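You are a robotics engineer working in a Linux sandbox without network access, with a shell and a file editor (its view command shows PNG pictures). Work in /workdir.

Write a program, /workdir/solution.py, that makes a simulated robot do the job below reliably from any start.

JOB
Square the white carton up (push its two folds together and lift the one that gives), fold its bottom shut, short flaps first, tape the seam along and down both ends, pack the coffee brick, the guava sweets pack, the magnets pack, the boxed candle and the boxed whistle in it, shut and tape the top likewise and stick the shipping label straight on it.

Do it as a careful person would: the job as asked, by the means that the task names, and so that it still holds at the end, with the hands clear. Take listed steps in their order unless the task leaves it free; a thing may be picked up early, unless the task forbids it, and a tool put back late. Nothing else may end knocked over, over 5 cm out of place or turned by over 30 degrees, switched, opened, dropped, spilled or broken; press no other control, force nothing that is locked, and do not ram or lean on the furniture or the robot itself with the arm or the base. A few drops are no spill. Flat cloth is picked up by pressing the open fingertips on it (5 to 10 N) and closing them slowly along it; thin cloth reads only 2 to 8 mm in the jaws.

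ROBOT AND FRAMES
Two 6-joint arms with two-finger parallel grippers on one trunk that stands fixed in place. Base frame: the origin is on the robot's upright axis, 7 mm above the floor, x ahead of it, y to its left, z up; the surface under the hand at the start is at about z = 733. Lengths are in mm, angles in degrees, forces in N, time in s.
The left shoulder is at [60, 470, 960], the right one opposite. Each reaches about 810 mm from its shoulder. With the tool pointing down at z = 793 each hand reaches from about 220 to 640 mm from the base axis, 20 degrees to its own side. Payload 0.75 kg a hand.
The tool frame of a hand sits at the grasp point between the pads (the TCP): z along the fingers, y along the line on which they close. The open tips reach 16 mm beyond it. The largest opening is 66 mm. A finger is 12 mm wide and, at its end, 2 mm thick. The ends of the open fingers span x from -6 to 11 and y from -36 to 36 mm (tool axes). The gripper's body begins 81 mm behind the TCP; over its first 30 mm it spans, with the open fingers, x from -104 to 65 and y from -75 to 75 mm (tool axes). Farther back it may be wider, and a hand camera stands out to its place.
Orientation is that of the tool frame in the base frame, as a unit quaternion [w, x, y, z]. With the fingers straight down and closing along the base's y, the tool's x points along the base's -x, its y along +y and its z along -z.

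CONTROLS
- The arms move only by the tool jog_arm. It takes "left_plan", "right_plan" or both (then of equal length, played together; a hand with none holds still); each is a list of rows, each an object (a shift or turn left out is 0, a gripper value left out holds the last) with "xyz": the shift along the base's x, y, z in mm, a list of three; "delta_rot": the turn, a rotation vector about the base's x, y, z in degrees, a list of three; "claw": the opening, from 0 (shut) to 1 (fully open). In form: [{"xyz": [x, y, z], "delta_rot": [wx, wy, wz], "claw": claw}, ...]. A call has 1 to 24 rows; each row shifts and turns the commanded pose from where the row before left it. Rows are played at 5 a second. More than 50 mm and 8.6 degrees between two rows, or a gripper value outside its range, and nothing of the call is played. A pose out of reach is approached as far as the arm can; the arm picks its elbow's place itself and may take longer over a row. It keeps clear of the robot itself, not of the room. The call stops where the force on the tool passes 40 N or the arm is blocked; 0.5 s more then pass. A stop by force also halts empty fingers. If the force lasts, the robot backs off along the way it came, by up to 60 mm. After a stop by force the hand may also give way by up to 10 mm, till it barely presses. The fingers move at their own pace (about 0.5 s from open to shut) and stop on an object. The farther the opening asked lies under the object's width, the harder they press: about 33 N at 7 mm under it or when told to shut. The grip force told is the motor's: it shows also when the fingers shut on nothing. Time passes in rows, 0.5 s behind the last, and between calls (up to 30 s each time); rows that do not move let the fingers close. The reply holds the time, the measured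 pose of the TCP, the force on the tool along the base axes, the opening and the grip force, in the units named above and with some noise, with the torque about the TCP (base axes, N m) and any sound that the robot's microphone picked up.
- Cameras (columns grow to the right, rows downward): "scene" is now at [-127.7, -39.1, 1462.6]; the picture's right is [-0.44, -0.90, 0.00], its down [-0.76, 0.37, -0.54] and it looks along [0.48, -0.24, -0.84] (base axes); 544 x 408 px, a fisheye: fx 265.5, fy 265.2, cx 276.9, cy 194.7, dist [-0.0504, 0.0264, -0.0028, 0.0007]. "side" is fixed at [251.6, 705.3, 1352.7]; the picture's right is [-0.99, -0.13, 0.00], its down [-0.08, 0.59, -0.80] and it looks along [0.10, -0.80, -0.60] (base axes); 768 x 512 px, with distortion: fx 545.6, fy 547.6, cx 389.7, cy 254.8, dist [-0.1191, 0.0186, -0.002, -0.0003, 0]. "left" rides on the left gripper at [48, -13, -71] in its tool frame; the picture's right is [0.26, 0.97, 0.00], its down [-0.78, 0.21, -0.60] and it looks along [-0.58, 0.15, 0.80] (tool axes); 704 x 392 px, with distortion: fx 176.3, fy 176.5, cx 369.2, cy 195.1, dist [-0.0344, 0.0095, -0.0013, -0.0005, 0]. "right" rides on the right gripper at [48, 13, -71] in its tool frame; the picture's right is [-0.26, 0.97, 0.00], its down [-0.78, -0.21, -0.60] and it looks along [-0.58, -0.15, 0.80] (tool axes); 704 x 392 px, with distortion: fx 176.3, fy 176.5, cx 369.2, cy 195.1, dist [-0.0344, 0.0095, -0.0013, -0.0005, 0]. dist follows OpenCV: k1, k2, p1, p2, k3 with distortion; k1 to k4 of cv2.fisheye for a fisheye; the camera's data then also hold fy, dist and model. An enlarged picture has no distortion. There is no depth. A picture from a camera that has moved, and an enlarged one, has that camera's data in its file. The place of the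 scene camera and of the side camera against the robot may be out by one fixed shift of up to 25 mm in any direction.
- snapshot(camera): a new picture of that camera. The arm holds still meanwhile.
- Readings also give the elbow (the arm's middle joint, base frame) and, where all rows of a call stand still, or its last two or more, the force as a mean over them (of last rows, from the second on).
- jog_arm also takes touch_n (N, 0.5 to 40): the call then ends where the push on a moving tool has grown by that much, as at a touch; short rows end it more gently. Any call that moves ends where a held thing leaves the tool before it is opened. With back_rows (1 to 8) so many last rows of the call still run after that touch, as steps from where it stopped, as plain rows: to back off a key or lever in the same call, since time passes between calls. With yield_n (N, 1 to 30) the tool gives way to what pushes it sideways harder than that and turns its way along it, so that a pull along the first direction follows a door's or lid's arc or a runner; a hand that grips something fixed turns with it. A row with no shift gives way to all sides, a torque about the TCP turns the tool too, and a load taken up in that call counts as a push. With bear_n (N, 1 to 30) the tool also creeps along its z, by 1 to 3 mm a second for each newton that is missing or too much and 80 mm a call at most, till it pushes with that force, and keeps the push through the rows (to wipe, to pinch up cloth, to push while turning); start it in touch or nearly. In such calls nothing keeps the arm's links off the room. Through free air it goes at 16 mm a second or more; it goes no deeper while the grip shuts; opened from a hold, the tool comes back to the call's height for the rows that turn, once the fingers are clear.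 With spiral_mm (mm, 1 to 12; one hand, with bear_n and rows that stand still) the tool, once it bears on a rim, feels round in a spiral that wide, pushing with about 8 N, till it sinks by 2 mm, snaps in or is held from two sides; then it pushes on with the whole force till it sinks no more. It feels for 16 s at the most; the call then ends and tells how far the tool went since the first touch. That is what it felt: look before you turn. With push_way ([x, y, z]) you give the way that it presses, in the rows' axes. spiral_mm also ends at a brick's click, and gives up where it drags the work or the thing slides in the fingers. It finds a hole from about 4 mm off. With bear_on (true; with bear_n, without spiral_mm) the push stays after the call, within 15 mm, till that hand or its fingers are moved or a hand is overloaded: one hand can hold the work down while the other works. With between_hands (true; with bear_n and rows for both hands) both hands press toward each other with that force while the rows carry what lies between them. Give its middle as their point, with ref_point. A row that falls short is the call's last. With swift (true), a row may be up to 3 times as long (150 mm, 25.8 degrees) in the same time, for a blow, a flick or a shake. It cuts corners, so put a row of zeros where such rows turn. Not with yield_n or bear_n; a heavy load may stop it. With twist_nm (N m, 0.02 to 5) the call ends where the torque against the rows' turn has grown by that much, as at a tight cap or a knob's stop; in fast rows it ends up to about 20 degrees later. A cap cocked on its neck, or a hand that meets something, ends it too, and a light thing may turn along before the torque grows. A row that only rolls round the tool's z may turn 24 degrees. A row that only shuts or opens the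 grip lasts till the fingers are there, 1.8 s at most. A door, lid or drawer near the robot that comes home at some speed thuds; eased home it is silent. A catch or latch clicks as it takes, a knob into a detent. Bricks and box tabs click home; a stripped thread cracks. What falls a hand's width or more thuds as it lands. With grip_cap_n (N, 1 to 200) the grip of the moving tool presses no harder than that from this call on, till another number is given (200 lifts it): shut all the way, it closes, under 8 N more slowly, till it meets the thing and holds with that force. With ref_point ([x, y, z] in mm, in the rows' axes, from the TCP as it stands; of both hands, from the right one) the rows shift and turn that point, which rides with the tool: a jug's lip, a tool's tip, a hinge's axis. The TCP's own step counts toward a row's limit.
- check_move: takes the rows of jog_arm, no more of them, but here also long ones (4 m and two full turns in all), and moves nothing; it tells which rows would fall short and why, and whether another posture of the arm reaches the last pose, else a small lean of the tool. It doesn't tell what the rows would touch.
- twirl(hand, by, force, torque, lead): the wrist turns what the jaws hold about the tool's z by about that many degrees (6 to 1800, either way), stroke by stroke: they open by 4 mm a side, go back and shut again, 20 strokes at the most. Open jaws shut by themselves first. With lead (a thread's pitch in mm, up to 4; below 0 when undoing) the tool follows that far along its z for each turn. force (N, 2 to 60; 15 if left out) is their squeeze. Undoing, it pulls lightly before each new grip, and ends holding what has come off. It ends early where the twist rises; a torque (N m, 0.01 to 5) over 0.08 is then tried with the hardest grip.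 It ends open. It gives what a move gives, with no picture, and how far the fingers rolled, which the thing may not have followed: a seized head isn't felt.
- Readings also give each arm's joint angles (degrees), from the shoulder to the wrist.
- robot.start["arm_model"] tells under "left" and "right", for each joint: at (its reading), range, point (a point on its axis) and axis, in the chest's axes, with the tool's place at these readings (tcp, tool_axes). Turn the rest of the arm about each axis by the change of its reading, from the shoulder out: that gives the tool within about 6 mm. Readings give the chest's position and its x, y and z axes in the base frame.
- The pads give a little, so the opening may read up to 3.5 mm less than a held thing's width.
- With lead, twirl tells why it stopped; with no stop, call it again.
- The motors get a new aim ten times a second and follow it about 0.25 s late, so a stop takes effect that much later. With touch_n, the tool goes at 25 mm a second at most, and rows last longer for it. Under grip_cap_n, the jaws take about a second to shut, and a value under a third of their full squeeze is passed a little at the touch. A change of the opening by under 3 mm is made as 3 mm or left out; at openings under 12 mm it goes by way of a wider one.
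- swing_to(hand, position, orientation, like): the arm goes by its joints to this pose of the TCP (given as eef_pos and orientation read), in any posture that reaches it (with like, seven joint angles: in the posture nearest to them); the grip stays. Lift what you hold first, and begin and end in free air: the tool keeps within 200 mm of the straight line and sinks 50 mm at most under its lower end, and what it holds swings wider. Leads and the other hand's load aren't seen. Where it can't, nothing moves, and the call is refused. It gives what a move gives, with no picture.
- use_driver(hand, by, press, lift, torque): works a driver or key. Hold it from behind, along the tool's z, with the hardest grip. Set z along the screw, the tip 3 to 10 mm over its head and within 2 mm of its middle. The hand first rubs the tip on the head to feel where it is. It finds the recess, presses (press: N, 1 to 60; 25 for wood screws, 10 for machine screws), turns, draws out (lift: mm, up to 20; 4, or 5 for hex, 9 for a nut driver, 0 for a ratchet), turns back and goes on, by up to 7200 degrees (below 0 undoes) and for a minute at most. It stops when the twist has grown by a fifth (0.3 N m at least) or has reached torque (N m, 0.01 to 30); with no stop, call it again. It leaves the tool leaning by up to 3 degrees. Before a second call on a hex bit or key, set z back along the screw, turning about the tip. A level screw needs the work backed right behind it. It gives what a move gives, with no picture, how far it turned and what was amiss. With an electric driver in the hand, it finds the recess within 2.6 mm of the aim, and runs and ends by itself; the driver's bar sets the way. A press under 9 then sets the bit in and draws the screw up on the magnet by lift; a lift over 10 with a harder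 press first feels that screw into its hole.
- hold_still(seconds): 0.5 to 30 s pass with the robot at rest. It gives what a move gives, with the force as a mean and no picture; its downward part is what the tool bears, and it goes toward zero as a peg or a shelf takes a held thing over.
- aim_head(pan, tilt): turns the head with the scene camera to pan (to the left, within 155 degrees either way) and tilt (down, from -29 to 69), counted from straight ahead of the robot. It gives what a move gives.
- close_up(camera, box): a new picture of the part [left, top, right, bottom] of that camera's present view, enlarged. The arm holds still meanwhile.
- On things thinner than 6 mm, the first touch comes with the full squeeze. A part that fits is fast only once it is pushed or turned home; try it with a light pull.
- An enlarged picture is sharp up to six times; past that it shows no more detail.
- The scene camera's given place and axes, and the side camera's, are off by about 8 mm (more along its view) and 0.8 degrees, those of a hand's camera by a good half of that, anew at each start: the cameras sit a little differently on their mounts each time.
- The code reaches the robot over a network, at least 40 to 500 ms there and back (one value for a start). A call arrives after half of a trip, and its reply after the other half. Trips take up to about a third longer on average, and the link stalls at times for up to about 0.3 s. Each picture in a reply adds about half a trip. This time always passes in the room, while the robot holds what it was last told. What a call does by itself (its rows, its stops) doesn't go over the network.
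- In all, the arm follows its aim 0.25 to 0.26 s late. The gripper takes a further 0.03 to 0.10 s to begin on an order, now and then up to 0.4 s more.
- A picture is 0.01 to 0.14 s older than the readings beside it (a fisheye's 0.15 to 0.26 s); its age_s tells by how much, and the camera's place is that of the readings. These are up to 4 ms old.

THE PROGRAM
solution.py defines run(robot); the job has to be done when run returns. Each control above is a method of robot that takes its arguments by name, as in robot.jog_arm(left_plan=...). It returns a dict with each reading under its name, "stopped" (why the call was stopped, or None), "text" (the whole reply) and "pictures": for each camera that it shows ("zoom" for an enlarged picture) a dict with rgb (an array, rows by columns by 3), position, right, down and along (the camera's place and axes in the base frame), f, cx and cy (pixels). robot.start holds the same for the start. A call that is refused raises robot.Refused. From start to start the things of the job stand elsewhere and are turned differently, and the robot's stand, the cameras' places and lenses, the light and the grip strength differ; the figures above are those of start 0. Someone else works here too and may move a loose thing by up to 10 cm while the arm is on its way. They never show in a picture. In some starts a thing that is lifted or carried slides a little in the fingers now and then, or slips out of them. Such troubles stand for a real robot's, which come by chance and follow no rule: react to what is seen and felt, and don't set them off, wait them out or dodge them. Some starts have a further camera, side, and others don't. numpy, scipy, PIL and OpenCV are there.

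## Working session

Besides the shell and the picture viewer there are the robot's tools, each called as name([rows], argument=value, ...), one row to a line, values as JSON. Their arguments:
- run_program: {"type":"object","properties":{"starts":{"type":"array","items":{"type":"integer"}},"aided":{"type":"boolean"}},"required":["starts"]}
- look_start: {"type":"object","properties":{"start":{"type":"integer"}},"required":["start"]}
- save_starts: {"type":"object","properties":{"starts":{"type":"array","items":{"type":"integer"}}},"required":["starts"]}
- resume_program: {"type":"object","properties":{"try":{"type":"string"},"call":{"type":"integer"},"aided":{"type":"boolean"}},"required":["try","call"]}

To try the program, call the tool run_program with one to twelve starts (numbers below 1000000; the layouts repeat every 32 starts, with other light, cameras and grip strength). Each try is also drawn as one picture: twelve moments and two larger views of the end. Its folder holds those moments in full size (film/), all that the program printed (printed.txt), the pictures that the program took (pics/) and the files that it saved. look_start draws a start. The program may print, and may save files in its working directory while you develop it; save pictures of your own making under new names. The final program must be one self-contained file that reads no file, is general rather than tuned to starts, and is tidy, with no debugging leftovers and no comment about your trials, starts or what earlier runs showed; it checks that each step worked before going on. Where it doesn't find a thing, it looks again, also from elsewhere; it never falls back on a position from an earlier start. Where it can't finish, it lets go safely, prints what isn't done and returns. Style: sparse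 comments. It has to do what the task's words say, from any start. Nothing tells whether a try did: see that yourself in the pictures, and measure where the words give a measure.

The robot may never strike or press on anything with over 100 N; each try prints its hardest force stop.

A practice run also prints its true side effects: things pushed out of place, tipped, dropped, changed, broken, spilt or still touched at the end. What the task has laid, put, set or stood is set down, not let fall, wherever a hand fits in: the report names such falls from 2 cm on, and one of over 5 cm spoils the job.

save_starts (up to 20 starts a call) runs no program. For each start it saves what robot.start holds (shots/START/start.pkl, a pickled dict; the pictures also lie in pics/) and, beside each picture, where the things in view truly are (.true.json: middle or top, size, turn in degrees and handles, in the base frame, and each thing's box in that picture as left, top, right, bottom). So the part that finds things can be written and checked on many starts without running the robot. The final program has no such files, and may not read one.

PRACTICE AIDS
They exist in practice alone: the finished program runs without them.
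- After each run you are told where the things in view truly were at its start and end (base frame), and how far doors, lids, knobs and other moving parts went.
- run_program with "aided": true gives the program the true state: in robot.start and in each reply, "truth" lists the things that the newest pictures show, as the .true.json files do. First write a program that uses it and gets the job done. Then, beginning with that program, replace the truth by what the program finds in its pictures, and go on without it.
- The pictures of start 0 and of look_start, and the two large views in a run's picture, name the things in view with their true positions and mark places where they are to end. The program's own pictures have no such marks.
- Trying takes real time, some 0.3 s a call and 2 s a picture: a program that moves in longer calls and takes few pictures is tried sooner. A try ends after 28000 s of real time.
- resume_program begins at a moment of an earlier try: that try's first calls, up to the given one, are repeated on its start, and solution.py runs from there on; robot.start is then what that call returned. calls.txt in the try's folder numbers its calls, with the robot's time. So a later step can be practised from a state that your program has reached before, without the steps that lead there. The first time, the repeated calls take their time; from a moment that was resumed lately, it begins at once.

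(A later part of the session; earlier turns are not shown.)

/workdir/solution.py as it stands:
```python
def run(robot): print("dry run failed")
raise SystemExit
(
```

```bash
cd /workdir && ls && wc -l src/* exp/lib1.py exp/harness.py
```

```text
exp
pics
runs
shots
solution.py
src
start0
tools
view
  122 src/a_geometry.py
  255 src/b_arm.py
   68 src/c_camera.py
  148 src/d_calib.py
  188 src/e_room.py
  137 exp/lib1.py
  128 exp/harness.py
 1046 total
```

```bash
cd /workdir && cat src/a_geometry.py src/b_arm.py src/c_camera.py
```

```text
"""Square up, tape, pack, close and label a carton with two soft arms. Units: mm, degrees, N."""
import itertools

import cv2
import numpy as np
from scipy.ndimage import map_coordinates
from scipy.optimize import least_squares
from scipy.spatial.transform import Rotation

# ---------------------------------------------------------------- geometry

X, Y, Z = np.eye(3)
DOWN = np.diag([-1.0, 1.0, -1.0])
norm = np.linalg.norm


class Failed(Exception):
    pass


def vec(*values):
    return np.array(values, float)


def unit(v):
    return np.asarray(v, float) / norm(v)


def sin(a):
    return np.sin(np.radians(a))


def cos(a):
    return np.cos(np.radians(a))


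def atan2(y, x):
    return np.degrees(np.arctan2(y, x))


def acos(c):
    return np.degrees(np.arccos(np.clip(c, -1, 1)))


def wrap(a, period=360):
    return (a + period / 2) % period - period / 2


def rx(a):
    c, s = cos(a), sin(a)
    return np.array([[1, 0, 0], [0, c, -s], [0, s, c]])


def ry(a):
    c, s = cos(a), sin(a)
    return np.array([[c, 0, s], [0, 1, 0], [-s, 0, c]])


def rz(a):
    c, s = cos(a), sin(a)
    return np.array([[c, -s, 0], [s, c, 0], [0, 0, 1]])


def rot(w):
    return cv2.Rodrigues(np.radians(np.asarray(w, float)))[0]


def rotvec(R):
    return Rotation.from_matrix(R).as_rotvec(degrees=True)


def pose(p=(0, 0, 0), R=None):
    T = np.eye(4)
    T[:3, 3] = p
    if R is not None:
        T[:3, :3] = R
    return T


def inv(T):
    return pose(-T[:3, :3].T @ T[:3, 3], T[:3, :3].T)


def apply(T, points):
    return np.asarray(points, float) @ T[:3, :3].T + T[:3, 3]


def shifted(T, d):
    return pose(T[:3, 3] + d, T[:3, :3])


def nudged(T, x):
    return pose(T[:3, 3] + x[:3], rot(x[3:6]) @ T[:3, :3])


def offset(A, B):
    """The shift and turn that nudge pose A to pose B."""
    return np.r_[B[:3, 3] - A[:3, 3], rotvec(B[:3, :3] @ A[:3, :3].T)]


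def axes(z, y):
    z = unit(z)
    x = unit(np.cross(y, z))
    return np.stack([x, np.cross(z, x), z], 1)


def heading(v):
    return atan2(v[1], v[0])


def between(A, B, step=25.0, turn=5.0):
    d = offset(A, B)
    n = int(max(norm(d[:3]) / step, norm(d[3:]) / turn)) + 1
    return [nudged(A, d * (i + 1) / n) for i in range(n)]


def through(poses, step=25.0, turn=5.0):
    return [T for A, B in zip(poses, poses[1:]) for T in between(A, B, step, turn)]


def box_corners(size):
    return np.array(list(itertools.product((-0.5, 0.5), repeat=3))) * size
# ---------------------------------------------------------------- arms

ELBOW = vec(59.55, 0, 300)
UPPER_ARM, FOREARM, HAND = norm(ELBOW), 300.0, 199.7
REACH = 594.0
JOINT_MIN = vec(-170, -100, 8, -171, -101, -171)
JOINT_MAX = vec(170, 67, 174, 171, 122, 171)
DEAD_BAND = vec(0.16, 0.97, 0.42, 0.12, 0.2, 0.15)
STIFFNESS = vec(2.5, 4.5, 4.0, 1.2, 1.5, 0.4)  # N m per degree
TIP = 16.0
OPENING = 66.0


class Arm:
    """Kinematics of one arm. Poses and joints are true ones; the motors read them `error` short."""

    held = np.zeros((0, 4))
    opening = OPENING
    strain = 0

    def __init__(self, name, reply):
        self.name = name
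        self.side = 1 if name == "left" else -1
        self.shoulder = vec(60, 470 * self.side, 960)
        self.error = np.zeros(6)
        self.mount = np.zeros(6)
        self.lean = np.zeros(6)
        self.load = None
        self.read(reply)
        self.command = self.forward(self.q + self.sag(self.q))
        self.aim = self.q

    def read(self, reply):
        w, x, y, z = reply[self.name + "_orientation"]
        self.read_pose = pose(reply[self.name + "_eef_pos"], Rotation.from_quat([x, y, z, w]).as_matrix())
        q = np.delete(reply[self.name + "_joint angles"], 2)
        J = self.jacobian(q)[:3]
        miss = self.read_pose[:3, 3] - self.forward(q)[:3, 3]
        self.read_q = q + J.T @ np.linalg.solve(J @ J.T + np.eye(3), miss)
        self.width = reply[self.name + "_gripper_width"]
        self.force = np.array(reply[self.name + "_force"])

    @property
    def q(self):
        return self.read_q + self.error

    @property
    def pose(self):
        return self.forward(self.q)

    @property
    def target(self):
        return self.forward(self.aim)

    def chain(self, q):
        s = -self.side
        waist = rz(s * q[0])
        elbow = self.shoulder + waist @ ry(q[1]) @ ELBOW
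        forearm = waist @ ry(q[1] + q[2]) @ rz(s * q[3])
        wrist = elbow + FOREARM * forearm[:, 2]
        R = forearm @ ry(q[4]) @ rz(s * q[5])
        return waist, elbow, forearm, wrist, pose(wrist + HAND * R[:, 2], R)

    def forward(self, q):
        return self.chain(q)[4]

    def jacobian(self, q):
        """Shift (mm) and turn (degrees) of the tool for one degree of each joint."""
        waist, elbow, forearm, wrist, T = self.chain(q)
        s = -self.side
        about = np.array([s * Z, waist[:, 1], waist[:, 1], s * forearm[:, 2], forearm[:, 1], s * T[:3, 2]])
        levers = T[:3, 3] - np.array([self.shoulder, self.shoulder, elbow, wrist, wrist, wrist])
        return np.c_[np.radians(np.cross(about, levers)), about].T

    def postures(self, T):
        s = -self.side
        w = T[:3, 3] - HAND * T[:3, 2] - self.shoulder
        d = norm(w)
        if d > REACH:
            return []
        slope = atan2(np.hypot(w[0], w[1]), w[2])
        lift = acos((UPPER_ARM**2 + d * d - FOREARM**2) / (2 * UPPER_ARM * d))
        drop = acos((FOREARM**2 + d * d - UPPER_ARM**2) / (2 * FOREARM * d))
        shoulder = slope - lift - atan2(ELBOW[0], ELBOW[2])
        M = (rz(heading(w)) @ ry(slope + drop)).T @ T[:3, :3]
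        found = [vec(s * heading(w), shoulder, slope + drop - shoulder, s * atan2(k * M[1, 2], k * M[0, 2]),
                     k * acos(M[2, 2]), s * atan2(k * M[2, 1], -k * M[2, 0])) for k in (1, -1)]
        return [q for q in found if np.all(q - self.error > JOINT_MIN) and np.all(q - self.error < JOINT_MAX)]

    def track(self, poses, q=None):
        """Joints along a path of poses, or None where the arm cannot follow it."""
        q = self.aim if q is None else q
        path = []
        for T in poses:
            near = [p for p in self.postures(T) if np.abs(p - q).max() < 40 and p[4] * np.sign(q[4]) > 6]
            if not near:
                return None
            q = near[0]
            path.append(q)
        return path

    def sag(self, q):
        """How far the joints have to be sent on to bear the arm's own weight."""
        waist, elbow, _, wrist, T = self.chain(q)
        out = np.diff([self.shoulder, elbow, wrist, T[:3, 3]], axis=0) @ waist[:, 0] / 300
        lift = self.jacobian(q)[2]
        return vec(0, out @ [-0.9, -0.8, -0.15], out @ [0, -0.35, -0.2], 0.125 * lift[3], 0.065 * lift[4],
                   -0.25 * self.side * T[2, 1])

    def give(self, q, force, point=(0, 0, 0)):
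        """How far the joints yield to a force that acts at a point of the tool."""
        lever = self.forward(q)[:3, :3] @ point
        J = self.jacobian(q)
        return (np.degrees(J[:3]).T @ force + J[3:].T @ np.cross(lever, force)) / 1000 / STIFFNESS

    def order(self, q, push):
        """The pose to command so that the joints come to q in spite of friction, load and push."""
        strain = np.zeros(6)
        if self.load is not None:
            strain += self.give(q, self.load[0] * Z, self.load[1])
        if push is not None:
            strain += self.give(q, push[:3], push[3:])
        self.lean = np.clip(self.lean + (q + strain - self.aim - self.strain) / (0.1 if push is None else 0.2), -1, 1)
        self.aim, self.strain = q, strain
        return self.forward(q - self.error + self.sag(q) + strain + DEAD_BAND * self.lean)

    def learn(self, gain=0.7):
        """A miss in free air tells that the robot's commanded pose is not quite where it is taken to be."""
        self.command = nudged(self.command, gain * offset(self.target, self.pose))


class Stroke:
    """Joints for each row of a move, with the opening (mm) and the push (force, tool point) to go with them."""

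    def __init__(self, arm, joints, width=None, push=None):
        if joints is None:
            raise Failed(f"the {arm.name} arm does not reach")
        self.arm, self.joints = arm, list(joints)
        self.widths = None if width is None else np.broadcast_to(width, len(self.joints))
        self.pushes = None if push is None else np.broadcast_to(push, (len(self.joints), 6))

    def order(self, i):
        i = min(i, len(self.joints) - 1)
        T = self.arm.order(self.joints[i], None if self.pushes is None else self.pushes[i])
        return T, None if self.widths is None else self.widths[i]


def stroke(arm, poses, width=None, push=None):
    return Stroke(arm, arm.track(poses), width, push)


def pushing(force, point=(0, 0, TIP)):
    return np.r_[force, point]


class Body:
    """The robot with its two arms and its cameras."""

    def __init__(self, robot):
        self.robot = robot
        self.left, self.right = self.arms = Arm("left", robot.start), Arm("right", robot.start)
        self.head_error = np.zeros(6)
        self.views = {name: Picture(data) for name, data in robot.start["pictures"].items()}
        self.on_tool = {arm.name: inv(arm.read_pose) @ self.views[arm.name].pose for arm in self.arms}

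    def other(self, arm):
        return self.right if arm is self.left else self.left

    def call(self, control, **arguments):
        reply = getattr(self.robot, control)(**arguments)
        if "left_eef_pos" in reply:
            for arm in self.arms:
                arm.read(reply)
        return reply

    def play(self, *strokes, learn=True, **options):
        """Plays strokes together. Returns why the robot stopped early, or None."""
        orders = []
        last = [s.arm.command for s in strokes]
        for i in range(max(len(s.joints) for s in strokes)):
            goals = [s.order(i) for s in strokes]
            steps = [offset(A, B) for A, (B, _) in zip(last, goals)]
            n = int(max(max(norm(d[:3]) / 48, norm(d[3:]) / 8.4) for d in steps)) + 1
            orders += [[(nudged(A, d * (k + 1) / n), w) for A, d, (_, w) in zip(last, steps, goals)] for k in range(n)]
            last = [B for B, _ in goals]
        orders.append(orders[-1])
        for first in range(0, len(orders), 24):
            plans = {s.arm.name + "_plan": [self.row(s.arm, *both[k]) for both in orders[first:first + 24]]
                     for k, s in enumerate(strokes)}
            reply = self.call("jog_arm", **plans, **options)
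            stopped = reply["stopped"] or ("out of reach" if "out of reach" in reply["text"] else None)
            if stopped:
                for s in strokes:
                    s.arm.command, s.arm.aim = s.arm.read_pose, s.arm.q
                return stopped
        for s in strokes:
            if learn and s.pushes is None:
                s.arm.learn()
        return None

    @staticmethod
    def row(arm, T, width):
        d = offset(arm.command, T)
        arm.command = T
        row = {"xyz": d[:3].tolist(), "delta_rot": d[3:].tolist()}
        if width is not None:
            arm.opening = width
            row["claw"] = float(np.clip(width / OPENING, 0, 1))
        return row

    def swing(self, arm, q):
        """Takes the wrist through its straight position, which rows cannot do."""
        T = arm.command = arm.order(q, None)
        x, y, z, w = Rotation.from_matrix(T[:3, :3]).as_quat()
        return self.call("swing_to", hand=arm.name, position=T[:3, 3].tolist(), orientation=[w, x, y, z],
                         like=np.insert(q - arm.error, 2, 0).tolist())["stopped"]

    def settle(self, *arms, within=1.5, tries=4):
        for _ in range(tries):
            off = [a for a in arms if norm(offset(a.pose, a.target) * [1, 1, 1, 2, 2, 2]) > within]
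            if not off:
                break
            self.play(*[Stroke(a, [a.aim]) for a in off])

    def line(self, arm, *poses, step=25.0, turn=5.0, width=None, push=None, **options):
        return self.play(stroke(arm, through([arm.target, *poses], step, turn), width, push), **options)

    def grip(self, arm, width, **options):
        arm.opening = width
        rows = [{"claw": float(np.clip(width / OPENING, 0, 1))}] * 3
        self.call("jog_arm", **{arm.name + "_plan": rows}, **options)

    def placed(self, camera, picture):
        """Puts a picture's camera where it truly is."""
        if camera == "scene":
            picture.pose = nudged(picture.read_pose, self.head_error)
        else:
            arm = getattr(self, camera)
            picture.read_q = arm.read_q
            picture.pose = arm.pose @ nudged(self.on_tool[camera], arm.mount)
        return picture

    def snapshot(self, camera):
        self.views[camera] = Picture(self.call("snapshot", camera=camera)["pictures"][camera])
        return self.placed(camera, self.views[camera].copy())

    def close_up(self, camera, points):
        """An enlarged picture that holds these points."""
        view = self.placed(camera, self.views[camera].copy())
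        size = vec(*view.rgb.shape[1::-1])
        uv = np.clip(view.project(points), 0, size)
        half = np.maximum(np.ptp(uv, axis=0) / 2, size / 12)
        middle = np.clip((uv.min(0) + uv.max(0)) / 2, half, size - half)
        box = [int(v) for v in np.r_[middle - half, middle + half]]
        return self.placed(camera, Picture(self.call("close_up", camera=camera, box=box)["pictures"]["zoom"]))
# ---------------------------------------------------------------- pictures


class Picture:
    def __init__(self, data):
        self.data = data
        self.rgb = np.ascontiguousarray(data["rgb"], np.uint8)
        self.focal = vec(data["f"], data.get("fy", data["f"]))
        self.centre = vec(data["cx"], data["cy"])
        self.dist = data.get("dist")
        R = np.stack([data["right"], data["down"], data["along"]], 1)
        self.pose = self.read_pose = pose(data["position"], rot(rotvec(R)))
        self.read_q = None

    def copy(self):
        return Picture(self.data)

    @property
    def eye(self):
        return self.pose[:3, 3]

    def project(self, points, T=None):
        c = apply(inv(self.pose if T is None else T), points)
        depth = np.maximum(c[..., 2], 1e-3)
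        x, y, k = c[..., 0] / depth, c[..., 1] / depth, self.dist
        r2 = x * x + y * y
        if k is not None and self.data.get("model") == "fisheye":
            r = np.sqrt(r2) + 1e-12
            t = np.arctan(r)
            scale = t * np.polyval([k[3], k[2], k[1], k[0], 1], t * t) / r
            x, y = x * scale, y * scale
        elif k is not None:
            r2 = np.minimum(r2, 9)
            scale = np.polyval([k[4], k[1], k[0], 1], r2)
            skew = 2 * (k[2] * np.clip(y, -3, 3) + k[3] * np.clip(x, -3, 3))
            x, y = x * (scale + skew) + k[3] * r2, y * (scale + skew) + k[2] * r2
        return np.stack([x, y], -1) * self.focal + self.centre

    def on_level(self, uv, z, T=None):
        """Where the rays through pixels of an enlarged picture meet a level plane."""
        T = self.pose if T is None else T
        xy = (np.asarray(uv, float) - self.centre) / self.focal
        rays = np.concatenate([xy, np.ones_like(xy[..., :1])], -1) @ T[:3, :3].T
        return T[:3, 3] + rays * ((z - T[2, 3]) / rays[..., 2:])

    def sample(self, points, image=None):
        uv = np.clip(self.project(points), -1e4, 1e4).astype(np.float32)
        return cv2.remap(self.rgb if image is None else image, uv[..., 0], uv[..., 1], cv2.INTER_CUBIC)


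class Plan:
    """A grid on a level plane, for views from straight above."""

    def __init__(self, z, low=(100, -720), high=(860, 620), cell=1.5):
        self.z, self.low, self.cell = z, vec(*low), cell
        rows, columns = np.indices(np.int32((vec(*high) - low) / cell))
        self.points = self.point(rows, columns)

    def point(self, row, column):
        return np.stack([self.low[0] + row * self.cell, self.low[1] + column * self.cell, 0.0 * row + self.z], -1)


def blur(image, sigma):
    return cv2.GaussianBlur(image, (0, 0), sigma)


def hsv(rgb):
    return np.moveaxis(cv2.cvtColor(rgb, cv2.COLOR_RGB2HSV).astype(float), -1, 0)
```

```bash
cd /workdir && cat src/d_calib.py src/e_room.py
```

```text
# ---------------------------------------------------------------- calibration on the table's grain

PARKED = vec(-5, -22, 104, 0, 98, 0)
SURVEY = [(30, 5, 110, 0, 60, 160), (52, 10, 115, -59, 41, 73), (18, 35, 66, 48, 100, 88), (12, 10, 120, 50, 72, -10),
          (0, 24, 80, 26, 100, -101), (61, 6, 119, -70, 61, -108)]
TIP_CORNERS = np.array([[x, y, TIP] for y in (-33.0, 33.0) for x in (8.2, -1.5)])


def grain(picture, plan):
    """The table's grain seen from above, and where it shows."""
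    view = picture.sample(plan.points)
    h, s, v = hsv(blur(view, 2))
    uv = picture.project(plan.points)
    a, b = np.gradient(uv, axis=0), np.gradient(uv, axis=1)
    sharp = np.abs(a[..., 0] * b[..., 1] - a[..., 1] * b[..., 0]) > 0.15 * plan.cell**2
    wood = (h >= 7) & (h <= 21) & (s > 55) & (s < 200) & (v > 45) & sharp
    wood = cv2.erode(wood.astype(np.float32), np.ones((7, 7)))
    light = np.log(view.astype(np.float32).sum(2) + 10)
    detail = blur(light, 0.8) - blur(light * wood, 3.5) / (blur(wood, 3.5) + 1e-4)
    return np.tanh(detail / 0.05) * wood, wood


def match_grain(picture, plan, reference, half, search, least):
    """Pairs of table points: where a patch lies by this picture, and where by the reference."""
    detail, wood = grain(picture, plan)
    cover = cv2.blur(wood, (2 * half + 1, 2 * half + 1))
    padded = np.pad(reference, search)
    pairs = []
    for i, j in itertools.product(*[range(half, n - half, 11) for n in wood.shape]):
        if cover[i, j] < 0.7:
            continue
        window = padded[i - half:i + half + 1 + 2 * search, j - half:j + half + 1 + 2 * search]
        score = cv2.matchTemplate(window, detail[i - half:i + half + 1, j - half:j + half + 1], cv2.TM_CCORR_NORMED)
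        _, top, _, (c, r) = cv2.minMaxLoc(score)
        if least < top < 0.999 and 0 < min(r, c) and max(r, c) < 2 * search:
            dr, dc = peak(*score[r - 1:r + 2, c]), peak(*score[r, c - 1:c + 2])
            pairs.append([plan.point(i, j), plan.point(i + r + dr - search, j + c + dc - search)])
    return np.array(pairs).reshape(-1, 2, 3)


def peak(before, top, after):
    return (before - after) / (2 * (before + after - 2 * top) - 1e-9)


def register(picture, plan, reference):
    """Pixels of a hand's picture with their table points in the reference, or None."""
    start, x = picture.pose, np.zeros(6)
    for half, search, least, slack, trust in ((20, 46, 0.35, 5, 3), (16, 8, 0.4, 2.5, 10), (14, 3, 0.5, 2, 100)):
        pairs = match_grain(picture, plan, reference, half, search, least)
        if len(pairs) < 20:
            return None
        model = cv2.estimateAffine2D if search > 20 else cv2.findHomography
        good = model(pairs[:, 0, :2].copy(), pairs[:, 1, :2].copy(), method=cv2.RANSAC, ransacReprojThreshold=slack)[1]
        pairs = pairs[good[:, 0] > 0]
        if len(pairs) < 12:
            return None
        pixels, points = picture.project(pairs[:, 0]), pairs[:, 1]
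        x = least_squares(lambda x: np.r_[(picture.project(points, nudged(start, x)) - pixels).ravel(),
                                          x * [1, 1, 1, 3, 3, 3] / trust], x, loss="soft_l1").x
        picture.pose = nudged(start, x)
    return (pixels, points) if len(pairs) >= 45 else None


def find_tips(pictures, tool_in_camera):
    """The corners of the open fingertips, which stay dark in all of a hand's pictures."""
    light = np.max([p.rgb.max(2) for p in pictures], 0)
    light = cv2.resize(light, None, fx=4, fy=4, interpolation=cv2.INTER_CUBIC)
    nominal = pictures[0].project(TIP_CORNERS, inv(tool_in_camera))
    u, v = np.int32(4 * nominal.mean(0))
    near = light[max(v - 150, 0):v + 150, max(u - 400, 0):u + 400]
    _, labels, stats, _ = cv2.connectedComponentsWithStats(np.uint8(light < np.percentile(near, [5, 60]) @ [0.6, 0.4]))
    rows, columns = np.nonzero((labels > 0) & (stats[labels, cv2.CC_STAT_AREA] > 30000))
    dark = (np.c_[columns, rows] - 1.5) / 4
    corners = []
    for corner, guess in zip(TIP_CORNERS, nominal):
        sx, sy = np.sign(corner[:2])
        edges = [-sx * X, vec(0.35 * sx, 0.4 * sy * (sx > 0), -1)]
        ends = pictures[0].project(corner + np.array(edges), inv(tool_in_camera))
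        outward = -unit(unit(ends[0] - guess) + unit(ends[1] - guess))
        close = dark[norm(dark - guess, axis=1) < 35]
        if len(close) < 100:
            return None
        corners.append(close[np.argsort(close @ outward)[-4:]].mean(0) + 0.5 * outward)
    return np.array(corners)


def solve_calibration(body, scene, plan, sightings, tips):
    """Fits the head camera's place, the table's height and each arm's joint and camera errors."""
    spread = np.r_[[20] * 3, [1] * 3, 30, np.tile([1, 0.7, 0.7, 2, 1.5, 2, 4, 4, 4, 0.35, 0.35, 0.35], 2)]
    sightings = [(arm, picture, pixels[::len(pixels) // 45], scene.project(points[::len(pixels) // 45]))
                 for arm, picture, pixels, points in sightings]

    def misses(x):
        own = {arm: x[7 + 12 * k:19 + 12 * k] for k, arm in enumerate(body.arms)}
        mount = {arm: nudged(body.on_tool[arm.name], own[arm][6:]) for arm in body.arms}
        out = []
        for arm, picture, pixels, in_scene in sightings:
            points = scene.on_level(in_scene, plan.z + x[6], nudged(scene.read_pose, x[:6]))
            camera = arm.forward(picture.read_q + own[arm][:6]) @ mount[arm]
            out.append(0.5 * (picture.project(points, camera) - pixels).ravel())
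        for arm, corners in tips.items():
            if corners is not None:
                out.append(2 * (body.views[arm.name].project(TIP_CORNERS, mount[arm]) - corners).ravel())
        return out

    x = np.zeros(31)
    for loss in ("soft_l1", "cauchy"):
        x = least_squares(lambda x: np.concatenate(misses(x) + [x / spread]), x, loss=loss, f_scale=2, x_scale=spread).x
    body.head_error = x[:6]
    for k, arm in enumerate(body.arms):
        arm.aim = arm.aim - arm.error + x[7 + 12 * k:13 + 12 * k]
        arm.error, arm.mount = x[7 + 12 * k:13 + 12 * k], x[13 + 12 * k:19 + 12 * k]
    return plan.z + x[6], [2 * m.std() for m in misses(x)]


def joint_line(q0, q1, step=5.0):
    weights = vec(1.3, 1.3, 1.2, 0.8, 0.8, 0.7)
    n = int(norm((q1 - q0) * weights) / step) + 1
    return [q0 + (q1 - q0) * (i + 1) / n for i in range(n)]


def calibrate(body):
    """Returns the table's height and the head's enlarged views of the table."""
    body.play(*[stroke(a, between(a.target, pose([*a.target[:2, 3], 1070], DOWN)), OPENING) for a in body.arms])
    body.play(*[Stroke(a, joint_line(a.aim, PARKED)) for a in body.arms])
    body.call("aim_head", pan=0, tilt=55)
    body.call("hold_still", seconds=0.6)
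    body.snapshot("scene")
    plan = Plan(741.0)
    scenes = [body.close_up("scene", box_corners([560, 400, 0]) + [480, y, plan.z]) for y in (330, -50, -430)]
    details, woods = zip(*[grain(p, plan) for p in scenes])
    reference = sum(details) / np.maximum(sum(woods), 1)
    pictures, sightings = {a: [] for a in body.arms}, []
    for q in SURVEY:
        body.play(*[Stroke(a, joint_line(a.aim, vec(*q)) + [vec(*q)] * 2) for a in body.arms])
        for arm in body.arms:
            picture = body.snapshot(arm.name)
            pictures[arm].append(picture)
            found = register(picture, plan, reference)
            if found:
                sightings.append((arm, picture, *found))
    body.play(*[Stroke(a, joint_line(a.aim, PARKED)) for a in body.arms])
    if min(sum(s[0] is a for s in sightings) for a in body.arms) < 3:
        raise Failed("the hands' cameras could not be matched to the table")
    tips = {a: find_tips(pictures[a], inv(body.on_tool[a.name])) for a in body.arms}
    table, misses = solve_calibration(body, scenes[1], plan, sightings, tips)
    log("calib", table, [len(s[2]) for s in sightings], np.array(misses), body.head_error, body.left.error, body.right.error)
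    return table, [body.placed("scene", p) for p in scenes]
# ---------------------------------------------------------------- shapes and free paths

FINGER = np.array([(3.3 - 3.3 * k + s * (2.5 + 13.5 * k), 1 + 15 * k, 14 - 64 * k, 2.2 + 8.3 * k)
                   for k in (0, 0.1, 0.22, 0.38, 0.56, 0.77, 1) for s in (-1, 1)] + [(-9, 17, -68, 12), (9, 17, -68, 12)])
PALM = np.array([(0, y, -90, 19) for y in (-62, -38, -13, 13, 38, 62)]
                + [(-12, 0, -115, 33), (-52, 0, -128, 18), (-89, 0, -119, 30), (0, 0, -160, 36), (0, 0, -200, 40)])
LENS = np.array([(53, -13, -85, 13), (32, -8, -88, 9)])
PLATFORM = (pose([-80, 0, 783]), vec(500, 1400, 100))


def hand_spheres(arm, width):
    finger = FINGER + [0, width / 2, 0, 0]
    return np.vstack([finger, finger * [1, -1, 1, 1], PALM, LENS * [1, arm.side, 1, 1], arm.held])


def arm_spheres(arm, q, width):
    """Centres and radii of spheres that cover the arm, its hand and what it holds."""
    _, elbow, _, wrist, T = arm.chain(q)
    hand = hand_spheres(arm, width)
    links = np.vstack([np.linspace(wrist, elbow, 8)[1:], np.linspace(elbow, arm.shoulder, 6)[1:4]])
    return np.vstack([apply(T, hand[:, :3]), links]), np.r_[hand[:, 3], [38] * 4, [50] * 6]


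def gaps(centres, radii, boxes):
    """Distance of each box (pose, size) from each sphere."""
    frames, sizes = np.array([b[0] for b in boxes]), np.array([b[1] for b in boxes])
    d = np.abs((centres - frames[:, None, :3, 3]) @ frames[:, :3, :3]) - sizes[:, None] / 2
    return norm(np.maximum(d, 0), axis=2) + np.minimum(d.max(2), 0) - radii


def gap_between(a, b):
    return (norm(a[0][:, None] - b[0], axis=2) - a[1][:, None] - b[1]).min()


HALF_LENGTH, HALF_WIDTH, HALF_HEIGHT, FLAP, BOARD = 122.0, 87.0, 50.5, 86.5, 4.0


def hinge(k, end=1):
    """Frame of a flap's hinge in the carton's (x along, z to the top): x out of the wall, z along the unfolded flap.

    Flaps 0 and 2 are the short ones."""
    place = (HALF_WIDTH, 0, HALF_HEIGHT) if k % 2 else (HALF_LENGTH, 0, HALF_HEIGHT - BOARD)
    return pose(R=rz(90 * k) @ rx(90 - 90 * end)) @ pose(place)


def carton_boxes(C, upper=(0, 0, 0, 0), lower=(0, 0, 0, 0)):
    boxes = []
    for k in range(4):
        span = 2 * (HALF_LENGTH if k % 2 else HALF_WIDTH) - BOARD
        boxes.append((C @ hinge(k) @ pose([0, 0, -hinge(k)[2, 3]]), vec(BOARD, span + 2 * BOARD, 2 * HALF_HEIGHT)))
        for end, folds in ((1, upper), (-1, lower)):
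            boxes.append((C @ hinge(k, end) @ pose(R=ry(-folds[k])) @ pose([0, 0, FLAP / 2]), vec(BOARD, span, FLAP)))
    return boxes


def pointing(head, pitch, roll=0):
    """Tool axes for fingers that point along a heading and down by a pitch; unrolled, the small camera is below."""
    return rz(head) @ ry(90 + pitch) @ rz(roll)


def fingertip(point, R, y=0.0):
    return pose(point, R) @ pose([-3.3, -y, -TIP])


def joint_distance(a, b):
    return norm((a - b) * vec(1.3, 1.3, 1.2, 0.8, 0.8, 0.7))


def within_limits(arm, q):
    return np.all(q - arm.error > JOINT_MIN) and np.all(q - arm.error < JOINT_MAX)


def free_path(arm, goal, boxes, other, width, margin=25.0):
    """Corners of a path by the joints that keeps clear of the boxes and of the other arm's spheres."""

    def clearance(q):
        spheres = arm_spheres(arm, q, width)
        return min(gaps(*spheres, boxes).min(), gap_between(spheres, other))

    def clear(a, b):
        line = joint_line(a, b, 2)
        return all(clearance(q) > min(margin, *[c - 3 + joint_distance(q, end) for end, c in ends])
                   for k in (3, 1, 2, 0) for q in line[k::4])

    def near(q):
        if random.random() < 0.5:
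            return q + random.normal(size=6) * vec(15, 12, 15, 30, 25, 30) + random.random() * (PARKED - q) * [0.5, 1, 1, 0, 0, 0]
        T = arm.forward(q)
        away = random.uniform(0, 130) * Z - random.uniform(0, 110) * T[:3, 2] + random.normal(size=3) * 12
        return (arm.track(between(T, shifted(T, away)), q) or [q])[-1]

    random = np.random.default_rng(0)
    ends = [(q, clearance(q)) for q in (arm.aim, goal)]
    trees = [[arm.aim]], [[goal]]
    for k in range(500):
        mine, theirs = trees[k % 2], trees[1 - k % 2]
        path = mine[random.integers(len(mine))]
        q = near(path[-1]) if k else arm.aim
        if k and not (within_limits(arm, q) and abs(q[4]) > 20 and arm.postures(arm.forward(q)) and clear(path[-1], q)):
            continue
        mine.append(path + [q])
        for rest in sorted(theirs, key=lambda p: joint_distance(p[-1], q))[:3]:
            if clear(q, rest[-1]):
                found, corners = (mine[-1] + rest[::-1])[::1 - 2 * (k % 2)], []
                while len(found) > 1:
                    found = found[next(i for i in range(len(found) - 1, 0, -1) if i == 1 or clear(found[0], found[i])):]
                    corners.append(found[0])
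                return corners
    return None


def travel(body, boxes, *goals):
    """Takes arms to (arm, joints, opening) through free air, together where they do not meet."""
    for order in (goals, goals[::-1]):
        at = {a: (a.aim, a.width) for a in body.arms}
        strokes = []
        for arm, goal, width in order:
            widest = max(arm.width, width or 0)
            corners = free_path(arm, goal, boxes, arm_spheres(body.other(arm), *at[body.other(arm)]), widest)
            if corners is None:
                break
            rows = [q for a, b in zip([arm.aim] + corners, corners) for q in joint_line(a, b, 6.5) + [b]]
            late = np.linspace(-1, 2, len(rows)) > 0
            strokes.append(Stroke(arm, rows, None if width is None else np.where(late, width, arm.opening)))
            at[arm] = goal, widest
        else:
            break
    else:
        raise Failed("no free way for the " + " and ".join(g[0].name for g in goals) + " arm")
    flips = any(s.arm.aim[4] * q[4] < 0 for s in strokes for q in s.joints)
    if len(strokes) == 2 and not flips and all(
            gap_between(*[arm_spheres(s.arm, s.joints[min(i, len(s.joints) - 1)], OPENING) for s in strokes]) > 50
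            for i in range(max(len(s.joints) for s in strokes))):
        return body.play(*strokes)
    for s in strokes:
        bends = [np.sign(q[4]) * (abs(q[4]) > 14 or q is s.joints[-1]) for q in s.joints]
        for bend, rows in itertools.groupby(range(len(bends)), bends.__getitem__):
            rows = list(rows)
            stopped = bend * s.arm.aim[4] < 0 and body.swing(s.arm, s.joints[rows[0]])
            if bend and not stopped:
                stopped = body.play(Stroke(s.arm, [s.joints[i] for i in rows], None if s.widths is None else s.widths[rows]))
            if stopped:
                return stopped
    return None


def entry(arm, poses):
    """Joints at the first of these poses from which the arm can follow them all, or None."""
    path = [poses[0]] + through(poses)
    tracks = [np.array(t) for t in (arm.track(path, q) for q in arm.postures(poses[0])) if t is not None]

    def cost(t):
        return joint_distance(t[0], arm.aim) + 20 * max(0, np.abs(t[:, [3, 5]]).max() - 155)

    return min(tracks, key=cost)[0] if tracks else None


def ease(arm, joints, boxes, width, others=(), touching=()):
    """Scores a path: clear of boxes, the other arm's spheres, the joints' limits and the straight wrist.

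    The fingertips may meet the `touching` boxes."""
    clear = 15.0
    for q in joints[np.unique(np.linspace(0, len(joints) - 1, 7).astype(int))]:
        centres, radii = arm_spheres(arm, q, width)
        clear = min(clear, gaps(centres, radii, boxes).min(), *[gap_between((centres, radii), o) - 5 for o in others])
        if touching:
            clear = min(clear, gaps(centres[radii > 8], radii[radii > 8], touching).min())
    read = joints - arm.error
    room = np.minimum(read - JOINT_MIN - [0, 0, 35, 0, 0, 0], JOINT_MAX - read).min()
    straight = np.abs(joints[:, 4]).min()
    return (clear + 0.6 * min(room - 12, 0) + 0.6 * min(straight - 22, 0) - 3 * (joints[0, 4] * arm.aim[4] < 0)
            - 0.01 * joint_distance(joints[0], arm.aim))


def easiest(arm, plan, choices, *surroundings, **more):
    """The choice of arguments for which plan() gives the easiest poses, and the joints to begin with."""
    found = []
    for choice in itertools.product(*choices):
        poses = plan(*choice)
        for q in arm.postures(poses[0]):
            joints = arm.track([poses[0]] + through(poses, 50, 12), q)
            if joints:
                found.append((ease(arm, np.array(joints), *surroundings, **more), choice, q))
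    if not found:
        raise Failed(f"the {arm.name} arm does not reach")
    score, choice, q = max(found, key=lambda f: f[0])
    log("easiest", arm.name, choice, score, ii(q))
    return choice, q
```

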